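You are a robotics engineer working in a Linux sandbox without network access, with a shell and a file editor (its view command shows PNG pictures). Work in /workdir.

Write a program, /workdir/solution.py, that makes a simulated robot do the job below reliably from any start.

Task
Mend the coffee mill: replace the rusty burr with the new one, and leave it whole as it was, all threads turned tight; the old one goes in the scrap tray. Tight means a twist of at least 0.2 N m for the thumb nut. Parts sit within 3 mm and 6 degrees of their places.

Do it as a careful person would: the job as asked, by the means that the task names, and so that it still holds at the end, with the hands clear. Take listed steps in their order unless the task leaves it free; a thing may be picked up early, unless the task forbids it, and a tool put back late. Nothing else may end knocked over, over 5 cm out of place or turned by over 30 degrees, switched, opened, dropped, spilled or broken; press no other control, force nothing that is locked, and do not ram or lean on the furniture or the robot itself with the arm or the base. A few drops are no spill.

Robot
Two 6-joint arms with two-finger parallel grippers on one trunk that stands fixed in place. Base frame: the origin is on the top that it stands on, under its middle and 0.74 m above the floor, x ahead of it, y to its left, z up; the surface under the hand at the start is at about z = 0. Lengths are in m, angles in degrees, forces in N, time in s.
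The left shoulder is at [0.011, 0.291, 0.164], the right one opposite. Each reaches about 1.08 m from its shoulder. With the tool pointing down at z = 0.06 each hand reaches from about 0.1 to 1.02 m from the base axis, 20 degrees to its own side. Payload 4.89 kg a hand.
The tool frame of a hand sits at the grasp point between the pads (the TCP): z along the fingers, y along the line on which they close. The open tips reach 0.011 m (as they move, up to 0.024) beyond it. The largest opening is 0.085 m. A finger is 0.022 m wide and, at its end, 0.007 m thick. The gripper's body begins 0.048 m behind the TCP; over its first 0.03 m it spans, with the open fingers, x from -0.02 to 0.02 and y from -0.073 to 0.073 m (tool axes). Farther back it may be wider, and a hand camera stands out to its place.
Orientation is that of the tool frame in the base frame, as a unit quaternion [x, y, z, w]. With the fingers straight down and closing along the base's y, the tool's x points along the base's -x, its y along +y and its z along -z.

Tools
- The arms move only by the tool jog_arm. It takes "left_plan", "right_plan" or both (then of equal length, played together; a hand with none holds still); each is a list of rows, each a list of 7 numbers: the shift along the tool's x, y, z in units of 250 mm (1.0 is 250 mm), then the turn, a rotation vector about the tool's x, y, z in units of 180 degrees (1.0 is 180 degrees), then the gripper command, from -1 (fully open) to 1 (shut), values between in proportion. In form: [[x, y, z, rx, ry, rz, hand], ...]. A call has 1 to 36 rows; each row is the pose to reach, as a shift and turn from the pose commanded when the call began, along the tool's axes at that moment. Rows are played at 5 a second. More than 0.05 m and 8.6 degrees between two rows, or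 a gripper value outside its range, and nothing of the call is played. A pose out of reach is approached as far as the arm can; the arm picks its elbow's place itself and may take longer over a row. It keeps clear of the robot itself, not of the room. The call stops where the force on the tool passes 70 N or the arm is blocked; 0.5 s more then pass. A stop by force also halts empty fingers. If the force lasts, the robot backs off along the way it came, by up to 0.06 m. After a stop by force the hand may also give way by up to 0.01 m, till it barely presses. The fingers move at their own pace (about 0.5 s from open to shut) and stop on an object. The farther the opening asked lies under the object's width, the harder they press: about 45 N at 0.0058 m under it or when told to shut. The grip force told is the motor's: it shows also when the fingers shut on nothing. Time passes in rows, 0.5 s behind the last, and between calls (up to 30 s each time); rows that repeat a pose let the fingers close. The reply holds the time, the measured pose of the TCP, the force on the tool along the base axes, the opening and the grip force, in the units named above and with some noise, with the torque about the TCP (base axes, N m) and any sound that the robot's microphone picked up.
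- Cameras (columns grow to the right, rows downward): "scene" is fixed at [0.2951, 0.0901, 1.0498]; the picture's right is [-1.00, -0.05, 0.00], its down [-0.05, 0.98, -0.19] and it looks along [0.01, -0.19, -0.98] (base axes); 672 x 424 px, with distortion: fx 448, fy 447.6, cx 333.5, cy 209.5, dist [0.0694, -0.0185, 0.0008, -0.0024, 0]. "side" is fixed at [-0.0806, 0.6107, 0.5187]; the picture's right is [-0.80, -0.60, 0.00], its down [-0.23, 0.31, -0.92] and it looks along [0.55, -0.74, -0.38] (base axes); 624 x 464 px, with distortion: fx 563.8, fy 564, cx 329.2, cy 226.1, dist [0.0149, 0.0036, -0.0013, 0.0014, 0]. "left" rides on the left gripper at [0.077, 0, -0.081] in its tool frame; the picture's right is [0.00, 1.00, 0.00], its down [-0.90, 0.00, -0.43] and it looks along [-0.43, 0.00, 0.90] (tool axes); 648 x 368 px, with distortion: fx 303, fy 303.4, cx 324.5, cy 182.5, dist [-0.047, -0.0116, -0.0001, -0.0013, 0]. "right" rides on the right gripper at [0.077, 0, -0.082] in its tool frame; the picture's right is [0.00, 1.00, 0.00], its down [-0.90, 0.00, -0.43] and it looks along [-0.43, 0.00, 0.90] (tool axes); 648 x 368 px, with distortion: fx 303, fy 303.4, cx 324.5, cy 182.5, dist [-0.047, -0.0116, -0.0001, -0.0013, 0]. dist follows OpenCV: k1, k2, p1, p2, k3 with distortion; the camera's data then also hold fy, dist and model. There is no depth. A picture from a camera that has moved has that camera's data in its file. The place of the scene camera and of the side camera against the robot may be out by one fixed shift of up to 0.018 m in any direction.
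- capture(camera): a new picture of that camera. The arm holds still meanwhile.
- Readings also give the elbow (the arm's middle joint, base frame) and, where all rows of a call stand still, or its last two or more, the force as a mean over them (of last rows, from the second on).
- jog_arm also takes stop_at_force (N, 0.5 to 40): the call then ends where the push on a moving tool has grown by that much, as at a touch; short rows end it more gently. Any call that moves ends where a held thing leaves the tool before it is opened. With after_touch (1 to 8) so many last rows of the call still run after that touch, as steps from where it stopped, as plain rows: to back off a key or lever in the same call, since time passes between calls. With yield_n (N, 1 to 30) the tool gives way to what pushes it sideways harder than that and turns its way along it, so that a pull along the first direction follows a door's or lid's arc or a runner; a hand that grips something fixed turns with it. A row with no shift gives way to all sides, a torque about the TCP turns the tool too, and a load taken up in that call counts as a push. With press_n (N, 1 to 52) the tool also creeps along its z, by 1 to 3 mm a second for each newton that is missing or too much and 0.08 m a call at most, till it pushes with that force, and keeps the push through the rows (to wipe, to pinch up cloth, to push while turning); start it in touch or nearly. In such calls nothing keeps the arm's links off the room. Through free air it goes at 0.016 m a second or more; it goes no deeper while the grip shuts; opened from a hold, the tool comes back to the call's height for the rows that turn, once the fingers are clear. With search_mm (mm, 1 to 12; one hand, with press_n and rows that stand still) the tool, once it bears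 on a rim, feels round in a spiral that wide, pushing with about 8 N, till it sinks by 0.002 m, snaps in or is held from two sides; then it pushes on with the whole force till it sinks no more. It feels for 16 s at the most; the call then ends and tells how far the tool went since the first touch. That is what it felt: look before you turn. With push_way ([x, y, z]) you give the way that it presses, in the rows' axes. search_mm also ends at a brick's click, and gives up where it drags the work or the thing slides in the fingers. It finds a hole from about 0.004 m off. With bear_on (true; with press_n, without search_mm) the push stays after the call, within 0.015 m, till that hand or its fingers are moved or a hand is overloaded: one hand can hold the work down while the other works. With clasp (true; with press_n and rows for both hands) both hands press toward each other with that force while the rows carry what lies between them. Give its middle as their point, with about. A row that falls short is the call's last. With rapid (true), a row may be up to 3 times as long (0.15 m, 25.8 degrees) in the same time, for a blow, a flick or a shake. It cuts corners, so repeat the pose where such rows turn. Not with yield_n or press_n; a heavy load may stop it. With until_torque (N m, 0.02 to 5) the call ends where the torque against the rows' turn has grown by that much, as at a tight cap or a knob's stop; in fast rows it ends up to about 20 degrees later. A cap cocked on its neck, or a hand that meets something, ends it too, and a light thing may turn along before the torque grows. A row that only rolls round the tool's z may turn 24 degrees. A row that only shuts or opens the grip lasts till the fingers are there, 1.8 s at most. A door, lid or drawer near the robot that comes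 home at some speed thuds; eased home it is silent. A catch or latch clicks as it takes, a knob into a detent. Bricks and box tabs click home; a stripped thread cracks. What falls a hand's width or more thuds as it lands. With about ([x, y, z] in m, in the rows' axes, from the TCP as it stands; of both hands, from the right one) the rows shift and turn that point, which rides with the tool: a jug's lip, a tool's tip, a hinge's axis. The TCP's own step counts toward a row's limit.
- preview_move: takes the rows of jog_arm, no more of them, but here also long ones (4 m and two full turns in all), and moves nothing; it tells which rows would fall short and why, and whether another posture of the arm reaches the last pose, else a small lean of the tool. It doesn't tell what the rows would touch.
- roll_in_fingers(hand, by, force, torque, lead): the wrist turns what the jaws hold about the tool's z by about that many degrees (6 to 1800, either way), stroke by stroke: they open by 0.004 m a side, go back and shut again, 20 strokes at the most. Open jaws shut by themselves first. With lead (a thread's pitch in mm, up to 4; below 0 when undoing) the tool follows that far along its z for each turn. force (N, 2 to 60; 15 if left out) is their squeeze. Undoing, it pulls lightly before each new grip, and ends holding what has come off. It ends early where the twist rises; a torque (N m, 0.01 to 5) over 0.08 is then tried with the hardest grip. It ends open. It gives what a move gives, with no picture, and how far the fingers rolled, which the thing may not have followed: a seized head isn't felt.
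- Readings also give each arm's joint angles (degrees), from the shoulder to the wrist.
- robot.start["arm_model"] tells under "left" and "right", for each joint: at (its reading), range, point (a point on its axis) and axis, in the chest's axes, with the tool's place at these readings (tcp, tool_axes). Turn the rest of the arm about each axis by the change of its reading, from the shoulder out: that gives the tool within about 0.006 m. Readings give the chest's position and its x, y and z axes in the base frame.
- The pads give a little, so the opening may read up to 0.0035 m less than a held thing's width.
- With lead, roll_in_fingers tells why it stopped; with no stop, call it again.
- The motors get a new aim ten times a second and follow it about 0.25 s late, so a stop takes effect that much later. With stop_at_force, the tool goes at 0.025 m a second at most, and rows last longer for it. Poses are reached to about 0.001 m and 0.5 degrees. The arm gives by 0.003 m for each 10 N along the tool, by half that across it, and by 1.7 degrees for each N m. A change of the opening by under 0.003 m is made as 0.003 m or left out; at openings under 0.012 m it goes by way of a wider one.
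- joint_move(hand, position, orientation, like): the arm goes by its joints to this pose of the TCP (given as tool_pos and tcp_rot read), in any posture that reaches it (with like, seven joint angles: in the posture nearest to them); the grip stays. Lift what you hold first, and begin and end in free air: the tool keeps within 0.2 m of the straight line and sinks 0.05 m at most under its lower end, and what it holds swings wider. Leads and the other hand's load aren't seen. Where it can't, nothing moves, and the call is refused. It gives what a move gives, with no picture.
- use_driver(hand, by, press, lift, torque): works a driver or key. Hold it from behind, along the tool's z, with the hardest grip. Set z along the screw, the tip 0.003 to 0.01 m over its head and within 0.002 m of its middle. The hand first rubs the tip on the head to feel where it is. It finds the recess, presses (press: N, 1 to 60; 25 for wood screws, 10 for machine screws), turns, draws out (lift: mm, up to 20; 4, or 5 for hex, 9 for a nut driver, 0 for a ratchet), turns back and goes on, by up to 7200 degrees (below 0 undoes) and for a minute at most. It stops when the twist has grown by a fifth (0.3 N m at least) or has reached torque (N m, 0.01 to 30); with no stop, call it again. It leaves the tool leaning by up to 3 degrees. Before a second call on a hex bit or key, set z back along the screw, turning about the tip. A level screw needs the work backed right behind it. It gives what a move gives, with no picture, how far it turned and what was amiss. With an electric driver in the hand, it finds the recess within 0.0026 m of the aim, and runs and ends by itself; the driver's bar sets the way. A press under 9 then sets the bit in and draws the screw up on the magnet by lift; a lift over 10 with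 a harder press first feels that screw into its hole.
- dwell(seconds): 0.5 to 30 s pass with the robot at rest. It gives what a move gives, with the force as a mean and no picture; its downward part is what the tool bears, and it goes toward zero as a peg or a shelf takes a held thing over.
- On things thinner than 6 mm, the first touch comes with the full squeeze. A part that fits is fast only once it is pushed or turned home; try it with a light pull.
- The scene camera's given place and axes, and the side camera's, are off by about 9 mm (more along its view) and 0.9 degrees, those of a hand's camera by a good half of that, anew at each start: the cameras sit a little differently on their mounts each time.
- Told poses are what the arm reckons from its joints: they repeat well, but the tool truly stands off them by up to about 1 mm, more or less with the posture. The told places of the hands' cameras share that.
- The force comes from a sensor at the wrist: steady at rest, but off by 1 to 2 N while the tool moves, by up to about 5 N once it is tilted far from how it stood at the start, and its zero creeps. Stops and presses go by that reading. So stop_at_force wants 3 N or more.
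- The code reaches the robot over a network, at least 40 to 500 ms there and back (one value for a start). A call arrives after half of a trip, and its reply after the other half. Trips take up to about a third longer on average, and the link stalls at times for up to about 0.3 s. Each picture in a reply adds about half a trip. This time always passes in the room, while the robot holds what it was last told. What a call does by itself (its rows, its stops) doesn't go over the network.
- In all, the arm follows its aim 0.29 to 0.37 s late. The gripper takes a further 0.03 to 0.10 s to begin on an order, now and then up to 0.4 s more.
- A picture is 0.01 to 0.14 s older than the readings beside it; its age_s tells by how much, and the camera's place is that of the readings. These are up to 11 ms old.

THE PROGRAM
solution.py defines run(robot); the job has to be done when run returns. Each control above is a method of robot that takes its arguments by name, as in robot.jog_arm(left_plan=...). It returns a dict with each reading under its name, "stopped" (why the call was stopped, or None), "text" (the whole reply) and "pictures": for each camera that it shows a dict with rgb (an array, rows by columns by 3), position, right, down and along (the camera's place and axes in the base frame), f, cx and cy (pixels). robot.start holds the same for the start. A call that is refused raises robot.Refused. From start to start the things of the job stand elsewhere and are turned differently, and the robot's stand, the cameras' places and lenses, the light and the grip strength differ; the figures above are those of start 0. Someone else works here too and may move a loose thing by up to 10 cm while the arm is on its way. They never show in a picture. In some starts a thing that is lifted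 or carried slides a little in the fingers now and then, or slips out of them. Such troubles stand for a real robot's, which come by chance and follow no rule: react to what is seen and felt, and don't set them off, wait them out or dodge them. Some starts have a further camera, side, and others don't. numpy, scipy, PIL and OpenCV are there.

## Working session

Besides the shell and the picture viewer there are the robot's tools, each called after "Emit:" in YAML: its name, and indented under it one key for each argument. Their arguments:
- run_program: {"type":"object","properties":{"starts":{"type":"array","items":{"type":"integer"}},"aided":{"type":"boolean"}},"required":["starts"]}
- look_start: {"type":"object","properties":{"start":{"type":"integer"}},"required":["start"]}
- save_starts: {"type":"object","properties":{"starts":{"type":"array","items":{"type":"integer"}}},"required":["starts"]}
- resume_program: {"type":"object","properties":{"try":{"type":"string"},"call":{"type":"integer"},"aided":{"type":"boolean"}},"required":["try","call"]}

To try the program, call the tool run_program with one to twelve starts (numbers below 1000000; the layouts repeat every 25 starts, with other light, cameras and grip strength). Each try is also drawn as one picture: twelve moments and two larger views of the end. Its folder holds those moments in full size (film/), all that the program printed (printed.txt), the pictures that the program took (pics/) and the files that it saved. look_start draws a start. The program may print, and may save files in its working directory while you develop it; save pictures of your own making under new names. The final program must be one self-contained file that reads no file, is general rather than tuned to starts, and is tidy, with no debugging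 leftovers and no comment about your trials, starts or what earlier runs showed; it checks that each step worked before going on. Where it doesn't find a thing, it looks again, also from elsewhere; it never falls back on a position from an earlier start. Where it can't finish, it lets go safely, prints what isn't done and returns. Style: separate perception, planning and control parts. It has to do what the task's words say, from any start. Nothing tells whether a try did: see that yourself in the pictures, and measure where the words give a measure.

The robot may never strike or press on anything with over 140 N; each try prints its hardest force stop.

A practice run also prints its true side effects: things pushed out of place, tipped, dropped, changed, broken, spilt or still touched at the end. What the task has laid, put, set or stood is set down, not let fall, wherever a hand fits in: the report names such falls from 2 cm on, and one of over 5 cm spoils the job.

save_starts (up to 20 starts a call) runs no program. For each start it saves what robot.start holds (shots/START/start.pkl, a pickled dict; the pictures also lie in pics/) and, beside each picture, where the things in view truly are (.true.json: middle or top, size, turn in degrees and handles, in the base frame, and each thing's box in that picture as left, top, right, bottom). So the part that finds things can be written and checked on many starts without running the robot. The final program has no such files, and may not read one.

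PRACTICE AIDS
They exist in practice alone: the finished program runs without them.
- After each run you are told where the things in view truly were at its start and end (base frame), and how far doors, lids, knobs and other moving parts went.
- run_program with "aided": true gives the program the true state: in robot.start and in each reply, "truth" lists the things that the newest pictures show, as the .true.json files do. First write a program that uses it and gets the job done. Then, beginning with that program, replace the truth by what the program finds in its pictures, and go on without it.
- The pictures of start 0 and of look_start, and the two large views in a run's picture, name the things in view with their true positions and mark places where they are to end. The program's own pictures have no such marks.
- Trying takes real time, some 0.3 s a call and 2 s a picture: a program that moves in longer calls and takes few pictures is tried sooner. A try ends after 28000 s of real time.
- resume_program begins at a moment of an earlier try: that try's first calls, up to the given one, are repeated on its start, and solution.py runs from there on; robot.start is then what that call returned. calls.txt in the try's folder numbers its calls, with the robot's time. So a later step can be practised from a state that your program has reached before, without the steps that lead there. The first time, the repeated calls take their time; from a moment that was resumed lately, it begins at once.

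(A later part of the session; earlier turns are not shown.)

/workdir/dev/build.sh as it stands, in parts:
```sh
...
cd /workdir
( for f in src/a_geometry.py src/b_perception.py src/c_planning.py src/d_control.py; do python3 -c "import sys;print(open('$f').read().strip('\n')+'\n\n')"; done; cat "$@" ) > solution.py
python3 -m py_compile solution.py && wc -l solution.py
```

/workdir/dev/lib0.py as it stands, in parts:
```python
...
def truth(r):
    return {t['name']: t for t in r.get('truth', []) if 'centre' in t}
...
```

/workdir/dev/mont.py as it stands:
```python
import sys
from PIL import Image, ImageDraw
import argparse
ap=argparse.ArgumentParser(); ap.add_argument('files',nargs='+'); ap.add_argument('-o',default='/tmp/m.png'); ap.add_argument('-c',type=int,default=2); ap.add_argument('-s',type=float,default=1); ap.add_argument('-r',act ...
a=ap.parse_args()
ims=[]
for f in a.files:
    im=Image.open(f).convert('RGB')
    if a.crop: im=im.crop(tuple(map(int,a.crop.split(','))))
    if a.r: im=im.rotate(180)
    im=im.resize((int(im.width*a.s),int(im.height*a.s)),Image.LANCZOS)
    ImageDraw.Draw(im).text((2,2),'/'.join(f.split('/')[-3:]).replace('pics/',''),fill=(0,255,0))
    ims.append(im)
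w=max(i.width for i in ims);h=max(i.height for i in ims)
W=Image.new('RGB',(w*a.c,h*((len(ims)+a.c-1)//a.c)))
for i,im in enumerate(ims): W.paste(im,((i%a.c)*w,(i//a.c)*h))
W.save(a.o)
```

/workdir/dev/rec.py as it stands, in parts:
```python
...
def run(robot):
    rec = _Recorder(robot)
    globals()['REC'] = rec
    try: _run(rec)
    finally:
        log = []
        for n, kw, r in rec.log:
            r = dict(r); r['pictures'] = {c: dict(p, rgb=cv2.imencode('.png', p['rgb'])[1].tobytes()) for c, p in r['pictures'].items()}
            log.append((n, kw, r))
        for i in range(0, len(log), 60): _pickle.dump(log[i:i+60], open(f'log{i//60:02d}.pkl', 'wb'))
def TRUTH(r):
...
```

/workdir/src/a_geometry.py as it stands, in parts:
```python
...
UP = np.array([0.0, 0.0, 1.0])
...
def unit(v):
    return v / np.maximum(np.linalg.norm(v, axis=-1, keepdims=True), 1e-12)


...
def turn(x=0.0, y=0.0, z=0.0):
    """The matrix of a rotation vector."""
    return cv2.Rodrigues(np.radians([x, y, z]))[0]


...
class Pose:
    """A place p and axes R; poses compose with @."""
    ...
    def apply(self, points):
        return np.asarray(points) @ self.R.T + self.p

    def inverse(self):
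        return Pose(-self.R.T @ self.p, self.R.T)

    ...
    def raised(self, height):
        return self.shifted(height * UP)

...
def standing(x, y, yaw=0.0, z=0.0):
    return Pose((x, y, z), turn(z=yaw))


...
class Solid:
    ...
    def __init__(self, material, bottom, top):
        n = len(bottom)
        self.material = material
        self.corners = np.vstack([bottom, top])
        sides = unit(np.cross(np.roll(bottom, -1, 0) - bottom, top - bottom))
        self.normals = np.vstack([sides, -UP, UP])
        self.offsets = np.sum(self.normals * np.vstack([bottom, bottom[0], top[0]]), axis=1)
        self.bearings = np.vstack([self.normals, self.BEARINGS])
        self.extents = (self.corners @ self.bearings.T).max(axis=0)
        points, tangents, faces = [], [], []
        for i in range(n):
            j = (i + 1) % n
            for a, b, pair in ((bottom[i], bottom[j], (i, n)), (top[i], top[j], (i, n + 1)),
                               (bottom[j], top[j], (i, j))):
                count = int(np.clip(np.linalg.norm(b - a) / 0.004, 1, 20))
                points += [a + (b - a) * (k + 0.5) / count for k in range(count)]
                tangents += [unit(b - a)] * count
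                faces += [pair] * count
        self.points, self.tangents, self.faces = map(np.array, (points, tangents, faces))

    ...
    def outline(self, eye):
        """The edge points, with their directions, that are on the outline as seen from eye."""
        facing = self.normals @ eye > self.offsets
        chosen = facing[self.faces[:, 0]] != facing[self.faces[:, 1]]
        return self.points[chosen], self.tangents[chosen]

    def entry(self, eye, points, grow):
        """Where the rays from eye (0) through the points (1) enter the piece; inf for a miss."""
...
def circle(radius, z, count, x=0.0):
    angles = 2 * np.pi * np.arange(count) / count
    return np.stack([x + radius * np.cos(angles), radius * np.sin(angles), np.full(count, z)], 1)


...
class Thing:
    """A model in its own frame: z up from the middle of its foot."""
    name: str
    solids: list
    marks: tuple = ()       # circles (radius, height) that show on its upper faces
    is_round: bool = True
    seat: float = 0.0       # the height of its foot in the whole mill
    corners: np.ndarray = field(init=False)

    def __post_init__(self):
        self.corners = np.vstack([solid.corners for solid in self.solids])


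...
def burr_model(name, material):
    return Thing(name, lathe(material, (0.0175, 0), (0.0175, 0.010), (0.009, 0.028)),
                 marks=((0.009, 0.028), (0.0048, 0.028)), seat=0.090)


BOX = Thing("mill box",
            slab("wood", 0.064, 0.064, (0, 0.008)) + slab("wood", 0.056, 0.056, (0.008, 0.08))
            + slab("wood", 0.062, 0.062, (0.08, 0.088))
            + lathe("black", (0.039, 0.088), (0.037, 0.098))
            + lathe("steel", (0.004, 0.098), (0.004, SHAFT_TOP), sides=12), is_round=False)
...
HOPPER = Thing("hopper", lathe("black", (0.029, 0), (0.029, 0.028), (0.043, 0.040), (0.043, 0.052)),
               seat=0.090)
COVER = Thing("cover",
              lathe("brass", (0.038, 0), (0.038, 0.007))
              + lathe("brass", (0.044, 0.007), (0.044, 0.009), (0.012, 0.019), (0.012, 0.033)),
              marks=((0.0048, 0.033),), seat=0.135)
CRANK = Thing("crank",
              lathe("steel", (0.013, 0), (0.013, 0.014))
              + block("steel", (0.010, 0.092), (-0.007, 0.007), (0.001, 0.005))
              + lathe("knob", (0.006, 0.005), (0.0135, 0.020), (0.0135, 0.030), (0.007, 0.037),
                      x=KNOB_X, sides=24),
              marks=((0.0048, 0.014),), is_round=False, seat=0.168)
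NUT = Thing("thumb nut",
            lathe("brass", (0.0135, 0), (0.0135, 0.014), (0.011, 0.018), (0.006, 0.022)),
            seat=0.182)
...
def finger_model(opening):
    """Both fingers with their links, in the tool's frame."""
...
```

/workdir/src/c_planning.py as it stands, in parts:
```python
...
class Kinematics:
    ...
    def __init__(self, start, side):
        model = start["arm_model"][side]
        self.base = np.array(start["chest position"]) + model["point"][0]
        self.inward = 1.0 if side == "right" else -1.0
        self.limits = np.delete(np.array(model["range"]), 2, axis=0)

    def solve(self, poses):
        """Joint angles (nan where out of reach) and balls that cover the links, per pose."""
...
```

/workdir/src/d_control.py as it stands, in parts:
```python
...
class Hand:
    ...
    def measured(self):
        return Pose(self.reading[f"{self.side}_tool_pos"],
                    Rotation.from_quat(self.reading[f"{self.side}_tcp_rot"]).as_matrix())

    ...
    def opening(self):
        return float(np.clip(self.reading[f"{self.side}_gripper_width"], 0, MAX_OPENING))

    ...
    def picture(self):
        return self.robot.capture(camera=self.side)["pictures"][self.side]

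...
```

View /tmp/m.png

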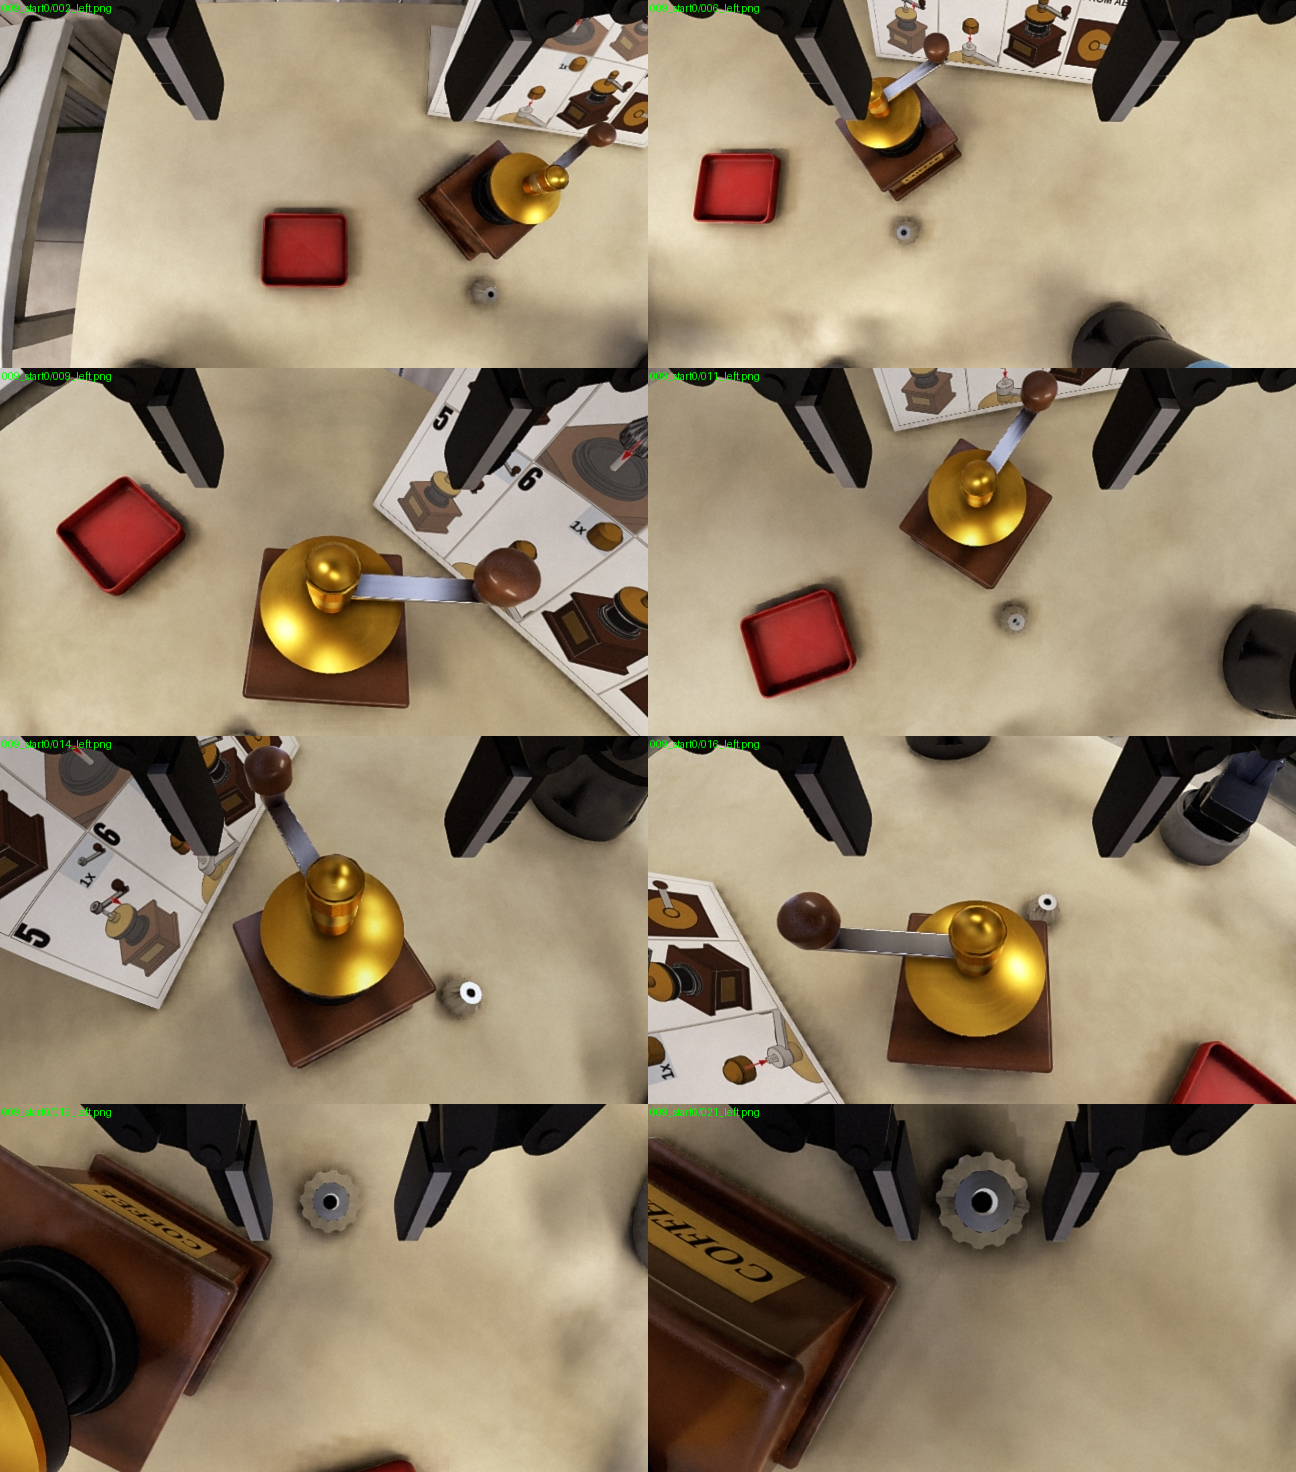

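View /tmp/m2.png

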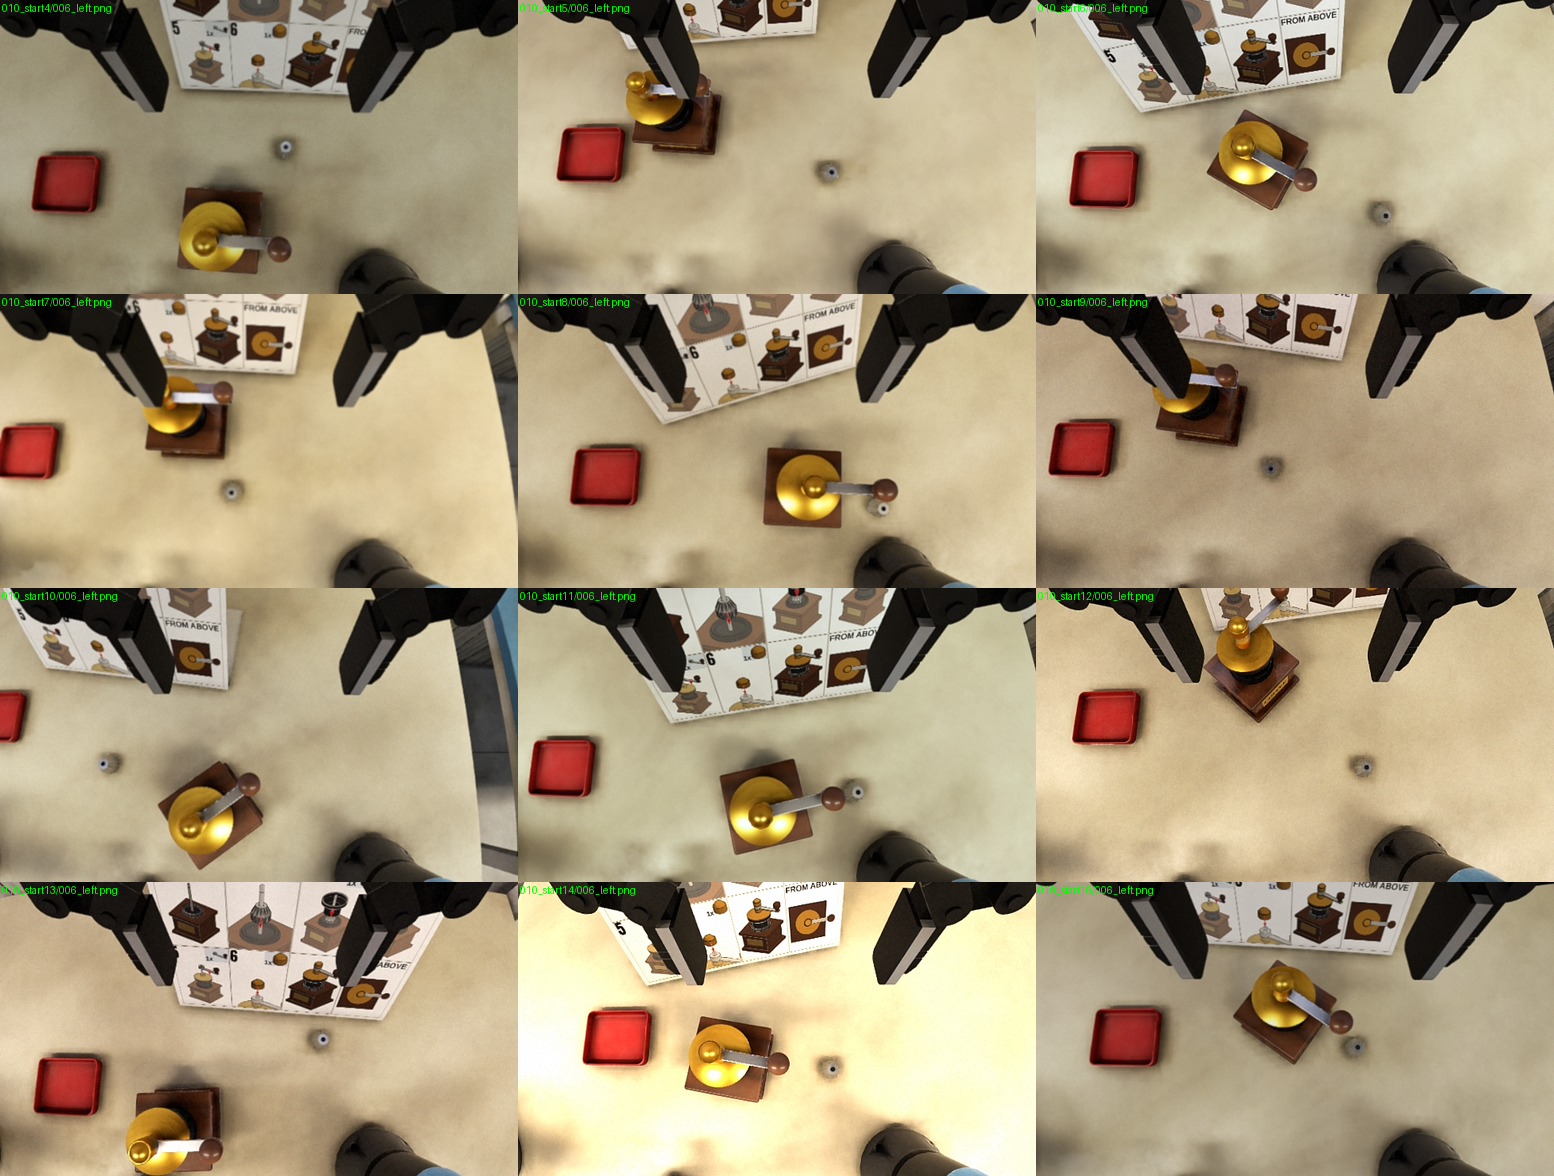

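```bash
cd /workdir; cat > src/b_perception.py <<'E'
# ======================================================================================
# Perception
# ======================================================================================

# The mix of red, green and blue that is higher on a material than beside it; zeros for
# a material whose look depends on what it mirrors.
CONTRAST = {"brass": (0.2, 1.0, -1.2), "red": (1.0, -1.6, 0.0), "wood": (0.0, -1.0, 0.0),
            "knob": (0.0, -1.0, 0.0), "black": (-1.0, 0.0, 0.0), "rust": (0.0, 0.0, 0.0),
            "steel": (0.0, 0.0, 0.0), "paper": (0.0, 0.0, 1.0)}


def camera_pose(picture):
    axes = np.stack([picture["right"], picture["down"], picture["along"]], axis=1)
    return Pose(picture["position"], Rotation.from_matrix(axes).as_matrix())


def ramp(values, low, high):
    return np.clip((values - low) / (high - low), 0, 1)


def sample(image, pixels):
    """The image's values at pixels, an array of any shape that ends in (column, row)."""
    flat = pixels.reshape(-1, pixels.shape[-2], 2).astype(np.float32)
    values = cv2.remap(image, flat, None, cv2.INTER_LINEAR, borderMode=cv2.BORDER_CONSTANT)
    return values.reshape(pixels.shape[:-1] + image.shape[2:])


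class View:
    """A hand camera's picture, with its colours scaled so that the table reads (1, 1, 1)."""

    def __init__(self, picture, tool, mount, opening):
        self.picture, self.tool, self.mount = picture, tool, mount
        self.fingers = finger_model(opening)
        rgb = cv2.GaussianBlur(picture["rgb"].astype(np.float32), (0, 0), 0.9) + 1
        self.colour = rgb / self.table_colour(rgb)
        self.slopes = [cv2.Sobel(self.colour, -1, dx, 1 - dx, scale=0.125) for dx in (1, 0)]

    @staticmethod
    def table_colour(rgb):
        pixels = rgb[::4, ::4].reshape(-1, 3)
        r, g, b = pixels.T
        beige = (g > 0.78 * r) & (b > 0.52 * g) & (b < 0.94 * g) & (g > 55)
        return np.median(pixels[beige] if beige.sum() > 200 else pixels, axis=0)

    @property
    def camera(self):
        return self.tool @ self.mount

    def project(self, points, camera=None):
        """Pixels of points in the base frame; far off the picture for points behind the lens."""
        local = (camera or self.camera).inverse().apply(points)
        x, y = np.moveaxis(local[..., :2] / np.maximum(local[..., 2:], 1e-3), -1, 0)
        k1, k2, p1, p2, k3 = self.picture.get("dist", [0] * 5)
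        rr = np.minimum(x * x + y * y, 2.2)
        radial = 1 + rr * (k1 + rr * (k2 + rr * k3))
        cx, cy = np.clip(x, -2, 2), np.clip(y, -2, 2)
        u = x * radial + 2 * p1 * cx * cy + p2 * (rr + 2 * cx * cx)
        v = y * radial + 2 * p2 * cx * cy + p1 * (rr + 2 * cy * cy)
        f = self.picture["f"]
        return np.stack([f * u + self.picture["cx"],
                         self.picture.get("fy", f) * v + self.picture["cy"]], axis=-1)

    def frames(self, points, margin=3):
        pixels = self.project(points)
        rows, columns = self.colour.shape[:2]
        return np.all((pixels > margin) & (pixels < [columns - 1 - margin, rows - 1 - margin]), -1)

    def sees(self, points, scene, margin=0.002):
        """Which points are in the picture and hidden neither by the fingers nor by the scene."""
        seen = self.frames(points)
        for thing, pose in [(self.fingers, self.tool), *scene.items()]:
            back = pose.inverse()
            eye = back.apply(self.camera.p)
            for solid in thing.solids:
                seen[seen] = solid.entry(eye, back.apply(points[seen]), margin) > 1
        return seen

    def edge_strength(self, pixels, normals, contrast):
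        """How strongly the picture changes across each edge point, at several places for each."""
        dx, dy = (sample(slope, pixels) for slope in self.slopes)
        nx, ny = normals[:, None, :1], normals[:, None, 1:]
        across, along = dx * nx + dy * ny, dx * ny - dy * nx
        mix = contrast[:, None, :]
        known = contrast.any(axis=1)[:, None]
        rise = np.where(known, -np.sum(across * mix, -1), 0.7 * np.linalg.norm(across, axis=-1))
        skew = np.where(known, np.sum(along * mix, -1), 0.7 * np.linalg.norm(along, axis=-1))
        return np.maximum(rise, 0) ** 3 / (rise ** 2 + 4 * skew ** 2 + 1e-9)


class Outline:
    """The edge points of one thing that a view should show, given the scene around it."""

    def __init__(self, view, thing, scene):
        self.view, self.thing = view, thing
        pose = scene[thing]
        eye = pose.inverse().apply(view.camera.p)
        groups = [(solid, solid.material, *solid.outline(eye)) for solid in thing.solids]
        for material, radius, z in thing.marks:
            ring = circle(radius, z, int(np.clip(radius * 3000, 20, 48)))
            if eye[2] > z + 0.02:
                groups.append((None, material, ring, unit(np.cross(UP, ring))))
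        owners = np.array([g[0] for g in groups for _ in g[2]])
        materials = np.array([g[1] for g in groups for _ in g[2]])
        points, tangents = (np.vstack([g[k] for g in groups]) for k in (2, 3))
        placed = pose.apply(points)
        keep = view.sees(placed, {})
        for other, other_pose in scene.items():
            back = other_pose.inverse()
            for solid in other.solids:
                test = keep & (owners != solid)
                if other is thing:
                    test &= np.not_equal(owners, None)
                depth = solid.entry(back.apply(view.camera.p), back.apply(placed[test]), 0.0004)
                dull = (materials[test] == solid.material) & (solid.material != "brass")
                keep[test] = np.where(dull, np.isinf(depth), depth > 1.03)
        self.owners = owners[keep]
        self.points, self.tangents = points[keep], tangents[keep]
        self.contrast = np.array([CONTRAST[m] for m in materials[keep]]).reshape(-1, 3)

    def trace(self, pose, camera=None):
        """The points' pixels and the outward normals there."""
        pixels = self.view.project(pose.apply(self.points), camera)
        ahead = self.view.project(pose.apply(self.points + 1e-4 * self.tangents), camera)
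        return pixels, unit(ahead - pixels) @ [[0, 1], [-1, 0]]

    def match(self, pose, reach):
        """The picture's edges within reach pixels: their pixels, normals and sureness (0 to 1)."""
        pixels, normals = self.trace(pose)
        steps = np.arange(-reach - 1, reach + 1.1, 0.5)
        strength = self.view.edge_strength(pixels[:, None] + steps[:, None] * normals[:, None],
                                           normals, self.contrast)
        before, here, after = strength[:, :-2], strength[:, 1:-1], strength[:, 2:]
        peaks = here * (here >= before) * (here >= after)
        best = np.argmax(peaks * np.exp(-0.5 * (steps[1:-1] / reach) ** 2), axis=1)
        a, b, c, peak = (v[np.arange(len(best)), best] for v in (before, here, after, peaks))
        offset = steps[best + 1] + np.clip(0.25 * (c - a) / (2 * b - a - c + 1e-9), -0.25, 0.25)
        return pixels + offset[:, None] * normals, normals, ramp(peak, 0.008, 0.04)

    def agreement(self, pose, shifts):
        """For each shift of the pose, how many points lie on an edge of the picture."""
        if not len(self.points):
            return np.zeros(len(shifts))
        pixels = self.view.project(pose.apply(self.points)[:, None] + shifts)
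        strength = self.view.edge_strength(pixels, self.trace(pose)[1], self.contrast)
        return np.tanh(strength / 0.06).sum(axis=0)


@dataclass
class Fit:
    values: np.ndarray
    poses: dict
    found: dict         # per thing, the number of edge points that lie on an edge of the picture
    expected: dict      # per thing, the number of edge points in view

    def support(self, *things):
        things = things or self.poses
        return sum(self.found[t] for t in things) / max(sum(self.expected[t] for t in things), 25)


def fit_edges(views, arrange, spread, scene=None, reach=5.0, remount=None):
    """Adjust some values until the outlines of the things lie on the edges of the pictures.

    arrange(values) gives the things' poses and remount(values), if given, the camera's place
    on the tool. The values begin at 0, and spread says how far from that each may well be.
    """
    spread = np.array(spread, float)
    values = np.zeros(len(spread))

    def misses(trial):
        poses, mount = arrange(trial), remount(trial) if remount else None
        return np.concatenate([[]] + [
            np.sum((o.view.project(poses[o.thing].apply(o.points), mount and o.view.tool @ mount)
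                    - edges) * normals, axis=1) for o, (edges, normals, _) in zip(outlines, matches)])

    for stage, radius in enumerate(np.geomspace(reach, 1.5, 6)):
        poses = arrange(values)
        if stage % 3 == 0:
            outlines = [Outline(view, thing, {**(scene or {}), **poses})
                        for view in views for thing in poses]
            outlines = [o for o in outlines if len(o.points)]
        matches = [o.match(poses[o.thing], radius) for o in outlines]
        sure = np.concatenate([[]] + [m[2] for m in matches])
        miss = misses(values)
        slopes = np.stack([(misses(values + 0.01 * step) - miss) / 0.01
                           for step in np.diag(spread)], axis=1)
        change = np.zeros(len(spread))
        for _ in range(3):
            weights = 0.3 * sure / (1 + ((miss + slopes @ change) / (0.4 * radius)) ** 2)
            change = np.linalg.solve(slopes.T * weights @ slopes + np.eye(len(spread)),
                                     -slopes.T @ (weights * miss) - values / spread)
        values = values + change * spread
        for view in views if remount else ():
            view.mount = remount(values)
    hits = sure * (np.abs(misses(values)) < 1.3)
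    poses = arrange(values)
    found, expected = dict.fromkeys(poses, 0.0), dict.fromkeys(poses, 0)
    for o, part in zip(outlines, np.split(hits, np.cumsum([len(o.points) for o in outlines]))):
        found[o.thing] += part.sum()
        expected[o.thing] += len(part)
    return Fit(values, poses, found, expected)
E
python3 - <<'E'
p='/workdir/src/a_geometry.py'; s=open(p).read()
s=s.replace('''            for a, b, pair in ((bottom[i], bottom[j], (i, n)), (top[i], top[j], (i, n + 1)),
                               (bottom[j], top[j], (i, j))):''','''            for a, b, pair in ((bottom[i], bottom[j], (i, n)), (top[j], top[i], (i, n + 1)),
                               (bottom[j], top[j], (i, j))):''')
s=s.replace('''        """The edge points, with their directions, that are on the outline as seen from eye."""
        facing = self.normals @ eye > self.offsets
        chosen = facing[self.faces[:, 0]] != facing[self.faces[:, 1]]
        return self.points[chosen], self.tangents[chosen]''','''        """The edge points on the outline as seen from eye, and their anticlockwise directions."""
        facing = (self.normals @ eye > self.offsets).astype(int)
        sense = facing[self.faces[:, 0]] - facing[self.faces[:, 1]]
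        return self.points[sense != 0], (self.tangents * sense[:, None])[sense != 0]''')
s=s.replace("marks: tuple = ()       # circles (radius, height)","marks: tuple = ()       # circles (material, radius, height)")
s=s.replace("marks=((0.009, 0.028), (0.0048, 0.028))","marks=((material, 0.0105, 0.028), (material, 0.0048, 0.028))").replace("(0.009, 0.028))","(0.0105, 0.028))")
s=s.replace("marks=((0.0048, 0.033),)",'marks=(("steel", 0.0048, 0.033),)').replace("marks=((0.0048, 0.014),)",'marks=(("steel", 0.0048, 0.014),)')
open(p,'w').write(s)
E
cat > dev/base.py <<'E'
import pickle, json, glob, time, sys, os
_names=[n for n in ('a_geometry','b_perception','c_planning','d_control','e_job') if os.path.exists(f'/workdir/src/{n}.py')]
for _n in _names: exec(compile(open(f'/workdir/src/{_n}.py').read(),f'/workdir/src/{_n}.py','exec'))
if 'run' not in globals():
    def run(r): pass
exec(open('/workdir/dev/rec.py').read())
np.set_printoptions(linewidth=200,suppress=True,precision=4)
def load(d):
    log=sum([pickle.load(open(f,'rb')) for f in sorted(glob.glob(f'/workdir/runs/{d}/log*.pkl'))],[])
    for n,kw,r in log:
        for c,p in r['pictures'].items(): p['rgb']=cv2.imdecode(np.frombuffer(p['rgb'],np.uint8),1)
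    return log
def toolpose(r,side='left'): return Pose(r[side+'_tool_pos'],Rotation.from_quat(r[side+'_tcp_rot']).as_matrix())
def views_of(log,side='left'):
    st=log[0][2]; told=toolpose(st,side).inverse()@camera_pose(st['pictures'][side]); out=[]; W={}
    for i,(n,kw,r) in enumerate(log):
        if side+'_gripper_width' in r: op=float(np.clip(r[side+'_gripper_width'],0,0.085))
        W={**W,**TRUTH(r)}
        if side in r['pictures']:
            p=r['pictures'][side]; v=View(p,camera_pose(p)@told.inverse(),told,op); v.truth=W; v.now=TRUTH(r); v.call=i; out.append(v)
    return out
def overlay(v,poses,scene={},s=3,crop=True,pad=15,fingers=False,size=None):
    im=v.picture['rgb']; P=[];C=[]
    for t in poses:
        o=Outline(v,t,{**scene,**poses})
        if len(o.points):
            px,n=o.trace(poses[t]); e,_,sure=o.match(poses[t],1.5); P.append(px); C.append(sure*(np.linalg.norm(e-px,axis=1)<1.3))
    if fingers:
        for so in v.fingers.solids:
            px=v.project(v.tool.apply(so.outline(v.mount.p)[0])); P.append(px); C.append(np.zeros(len(px)))
    P=np.vstack(P) if P else np.zeros((0,2)); C=np.concatenate(C) if C else []
    lo=np.array([0,0]); hi=np.array(im.shape[1::-1])
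    if crop and len(P): lo=np.maximum(P.min(0)-pad,0).astype(int); hi=np.minimum(P.max(0)+pad,hi).astype(int)
    if size: s=size/max(hi-lo)
    im=cv2.resize(im[lo[1]:hi[1],lo[0]:hi[0]],None,fx=s,fy=s,interpolation=cv2.INTER_CUBIC)
    for p,c in zip(P,C): cv2.circle(im,tuple(np.round(((p-lo+0.5)*s-0.5)*16).astype(int).tolist()),18,(0,255,0) if c>0.5 else (255,0,255),-1,cv2.LINE_AA,4)
    return im[::-1,::-1].copy()
def sheet(ims,c=3,f='/tmp/m.png',labels=None):
    w=max(i.shape[1] for i in ims);h=max(i.shape[0] for i in ims); W=np.zeros((h*((len(ims)+c-1)//c),w*c,3),np.uint8)
    for k,i in enumerate(ims):
        W[k//c*h:k//c*h+i.shape[0],k%c*w:k%c*w+i.shape[1]]=i
        if labels: cv2.putText(W,str(labels[k]),(k%c*w+3,k//c*h+14),0,0.5,(0,255,255),1,cv2.LINE_AA)
    cv2.imwrite(f,W[...,::-1])
E
cat > dev/p1.py <<'E'
exec(open('/workdir/dev/base.py').read())
def calib(V,m):
    told=V[0].mount
    def arrange(x):
        b=standing(m.p[0]+x[0],m.p[1]+x[1],m.yaw+x[2])
        return {BOX:b,HOPPER:b.raised(HOPPER.seat),COVER:b.raised(COVER.seat),NUT:b.raised(NUT.seat),CRANK:b@standing(0,0,x[3],CRANK.seat)}
    return fit_edges(V,arrange,[.01,.01,5,5,.005,.005,.005,.6,.6,.6],reach=14,remount=lambda x: told@Pose(x[4:7],turn(*x[7:])))
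if __name__=='__main__':
  ims=[]
  for d in sorted(os.listdir('runs')):
    if d[:3] not in('009','010'): continue
    log=load(d); V=views_of(log); m=V[-1].truth[BOX]; t=time.time()
    f=calib(V[3:7],m); print(d,f.values*[1e3,1e3,1,1,1e3,1e3,1e3,1,1,1],[f'{f.support(t):.2f}' for t in f.poses],f'{time.time()-t:.2f}')
    if d=='009_start0': ims=[overlay(v,f.poses,size=760) for v in V[3:7]]; print(log[-1][2]['truth'][0])
  sheet(ims,2)
E
python3 dev/p1.py
```

```text
009_start0 [-0.915  -0.249  -0.3811 -0.3591  2.98   -0.7359 -1.0616  0.2928  0.2325 -0.0944] ['0.91', '0.00', '0.00', '0.01', '0.54'] 0.12
{'name': 'coffee mill box', 'centre': [0.381, -0.091, 0.096], 'size': [0.128, 0.128, 0.192], 'yaw': -53.0, 'tilt': 0, 'foot_top_z': [0.0, 0.192]}
009_start1 [ 0.452  -0.0787  0.0127  0.1861 -2.7401 -2.9033 -3.1991 -0.6659  0.0543  0.2999] ['0.93', '0.00', '0.00', '0.11', '0.58'] 0.13
009_start2 [-0.1265 -0.7347  0.3046  0.4773 -3.0644  0.2215 -1.4187 -0.0749 -0.2448  0.2991] ['0.87', '0.00', '0.00', '0.06', '0.62'] 0.12
009_start3 [ 0.9138 -0.5032 -0.2955  0.178   0.605   0.262  -0.2379  0.0775 -0.0921 -0.2545] ['0.78', '0.00', '0.00', '0.05', '0.61'] 0.12
010_start10 [ 0.3133 -0.9227 -0.7552  0.2045 -1.9799  2.093  -9.7787  0.0622  0.2099 -0.1278] ['0.97', '0.00', '0.00', '0.05', '0.59'] 0.12
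010_start11 [ 1.0563 -0.5253  0.0802  0.5292 -0.2093  2.9071  2.1696 -0.0409  0.1776 -0.0892] ['0.98', '0.00', '0.00', '0.05', '0.63'] 0.12
010_start12 [-0.3089 -0.1499 -0.5699 -0.0885 -2.962  -4.641  -9.2276 -0.1732 -0.4672  0.4692] ['0.87', '0.00', '0.00', '0.08', '0.60'] 0.12
010_start13 [ -0.8171   0.3383  -0.5106   0.6072  -1.5789  -0.2026 -12.8251  -0.2775   0.181   -0.1331] ['0.87', '0.00', '0.00', '0.04', '0.72'] 0.12
010_start14 [-1.5306  0.2723  0.1205  0.6672  6.7835  1.3223 -8.1205  0.2469  0.2649  0.0467] ['0.91', '0.00', '0.00', '0.00', '0.60'] 0.12
010_start16 [-1.4629  0.7441 -0.312   1.0573  4.934   3.3984 11.1922 -0.0004  0.2019 -0.3172] ['0.98', '0.00', '0.00', '0.10', '0.48'] 0.13
010_start4 [-1.0436  0.6782  0.1536  0.6327 -1.0343  6.2341  0.5619 -0.3082  0.2769 -0.189 ] ['0.72', '0.00', '0.00', '0.04', '0.61'] 0.13
010_start5 [-0.8926 -0.3966  0.0088  0.7169  4.0971 -1.5798 -6.0983 -0.0792 -0.1154  0.1727] ['0.84', '0.00', '0.00', '0.08', '0.60'] 0.13
010_start6 [ 0.693  -1.5018 -0.0716  0.6881  1.2221  0.7631  3.3075  0.4607  0.2909  0.1992] ['0.98', '0.00', '0.00', '0.01', '0.55'] 0.13
010_start7 [-1.1823 -0.1489 -0.5931  1.1001 -3.2966  6.2728 -8.0504 -0.0121 -0.2656  0.0603] ['0.85', '0.00', '0.00', '0.00', '0.51'] 0.13
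010_start8 [ 1.4568  0.1934 -0.2207  0.5219 -0.9     3.6755 -5.0348 -0.0875 -0.6442  0.0982] ['0.96', '0.00', '0.00', '0.04', '0.61'] 0.13
010_start9 [-0.8085 -0.4348  0.4762  1.1404 -7.9409  4.4713 -1.9845  0.1742  0.1586 -0.174 ] ['0.96', '0.00', '0.00', '0.10', '0.49'] 0.12
```

View /tmp/m.png

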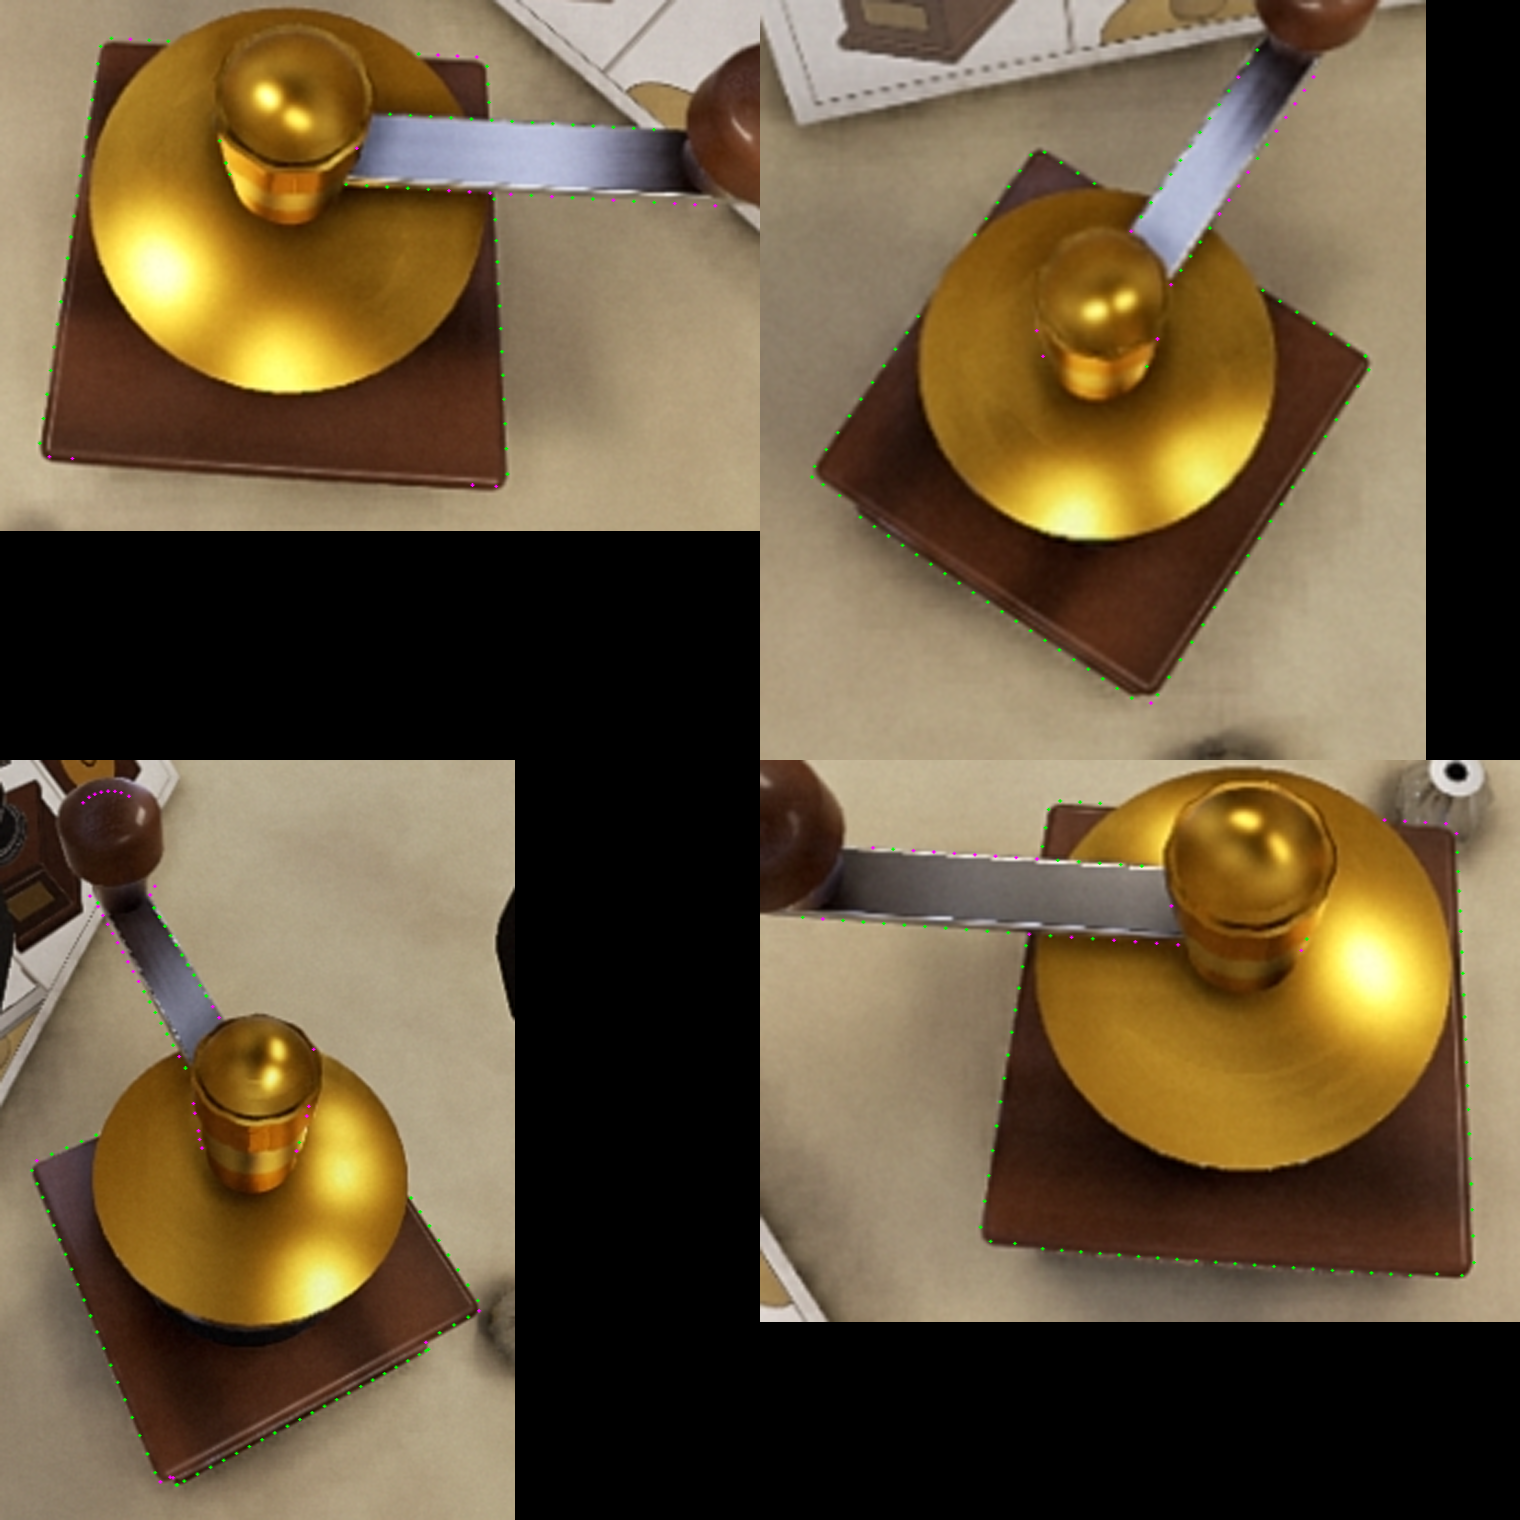

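```bash
cd /workdir; ls runs/006_start15/pics/*.png runs/007_start15/pics/*.png runs/008_start15/pics/*.png | tr '\n' ' '; python3 dev/mont.py $(ls runs/006_start15/pics/*_left.png | tail -n +2 | head -15) -r -c 3 -s 0.8
```

```text
runs/006_start15/pics/000_left.png runs/006_start15/pics/000_right.png runs/006_start15/pics/000_scene.png runs/006_start15/pics/000_side.png runs/006_start15/pics/009_side.png runs/006_start15/pics/022_side.png runs/006_start15/pics/032_side.png runs/006_start15/pics/036_side.png runs/006_start15/pics/042_left.png runs/006_start15/pics/046_left.png runs/006_start15/pics/048_left.png runs/006_start15/pics/051_left.png runs/006_start15/pics/055_left.png runs/006_start15/pics/057_left.png runs/006_start15/pics/058_side.png runs/006_start15/pics/063_left.png runs/006_start15/pics/067_left.png runs/006_start15/pics/069_left.png runs/006_start15/pics/073_left.png runs/006_start15/pics/076_left.png runs/006_start15/pics/079_left.png runs/006_start15/pics/080_side.png runs/006_start15/pics/084_left.png runs/006_start15/pics/088_left.png runs/006_start15/pics/090_left.png runs/006_start15/pics/093_left.png runs/006_start15/pics/096_left.png runs/006_start15/pics/099_right.png runs/006_start15/pics/102_right.png runs/006_start15/pics/107_left.png runs/006_start15/pics/109_left.png runs/006_start15/pics/110_right.png runs/006_start15/pics/111_side.png runs/006_start15/pics/114_left.png runs/006_start15/pics/117_left.png runs/006_start15/pics/118_right.png runs/006_start15/pics/119_side.png runs/006_start15/pics/121_left.png runs/006_start15/pics/122_right.png runs/006_start15/pics/123_side.png runs/006_start15/pics/127_left.png runs/006_start15/pics/131_left.png runs/006_start15/pics/133_left.png runs/006_start15/pics/135_side.png runs/006_start15/pics/137_left.png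 runs/006_start15/pics/139_left.png runs/007_start15/pics/146_left.png runs/007_start15/pics/148_left.png runs/007_start15/pics/150_left.png runs/007_start15/pics/153_left.png runs/007_start15/pics/157_left.png runs/007_start15/pics/162_left.png runs/007_start15/pics/165_left.png runs/007_start15/pics/168_left.png runs/007_start15/pics/170_left.png runs/007_start15/pics/173_left.png runs/007_start15/pics/175_left.png runs/007_start15/pics/182_left.png runs/007_start15/pics/186_left.png runs/007_start15/pics/190_left.png runs/007_start15/pics/192_left.png runs/007_start15/pics/194_left.png runs/007_start15/pics/198_left.png runs/007_start15/pics/201_left.png runs/007_start15/pics/203_left.png runs/007_start15/pics/205_left.png runs/007_start15/pics/208_left.png runs/007_start15/pics/213_left.png runs/007_start15/pics/218_left.png runs/007_start15/pics/221_left.png runs/007_start15/pics/224_left.png runs/007_start15/pics/227_left.png runs/007_start15/pics/231_left.png runs/007_start15/pics/234_left.png runs/007_start15/pics/240_left.png runs/007_start15/pics/242_left.png runs/007_start15/pics/245_left.png runs/007_start15/pics/249_left.png runs/007_start15/pics/253_left.png runs/007_start15/pics/258_left.png runs/007_start15/pics/260_left.png runs/007_start15/pics/263_left.png runs/007_start15/pics/268_left.png runs/007_start15/pics/271_left.png runs/007_start15/pics/277_left.png runs/007_start15/pics/279_left.png runs/007_start15/pics/282_left.png runs/007_start15/pics/284_left.png runs/008_start15/pics/148_left.png runs/008_start15/pics/150_left.png runs/008_start15/pics/153_left.png runs/008_start15/pics/156_left.png runs/008_start15/pics/158_left.png runs/008_start15/pics/161_left.png runs/008_start15/pics/165_left.png runs/008_start15/pics/167_left.png runs/008_start15/pics/169_left.png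 runs/008_start15/pics/172_left.png runs/008_start15/pics/175_left.png runs/008_start15/pics/178_left.png runs/008_start15/pics/181_left.png runs/008_start15/pics/186_left.png runs/008_start15/pics/189_left.png runs/008_start15/pics/194_left.png runs/008_start15/pics/196_left.png runs/008_start15/pics/199_left.png runs/008_start15/pics/201_left.png runs/008_start15/pics/204_left.png runs/008_start15/pics/208_left.png runs/008_start15/pics/211_left.png runs/008_start15/pics/217_left.png runs/008_start15/pics/219_left.png runs/008_start15/pics/221_left.png runs/008_start15/pics/224_left.png runs/008_start15/pics/227_left.png runs/008_start15/pics/231_left.png runs/008_start15/pics/234_left.png runs/008_start15/pics/241_left.png runs/008_start15/pics/243_left.png runs/008_start15/pics/245_left.png runs/008_start15/pics/247_left.png runs/008_start15/pics/252_left.png runs/008_start15/pics/255_left.png runs/008_start15/pics/259_left.png runs/008_start15/pics/262_left.png runs/008_start15/pics/265_left.png runs/008_start15/pics/269_left.png runs/008_start15/pics/275_left.png runs/008_start15/pics/279_left.png runs/008_start15/pics/281_left.png 
```

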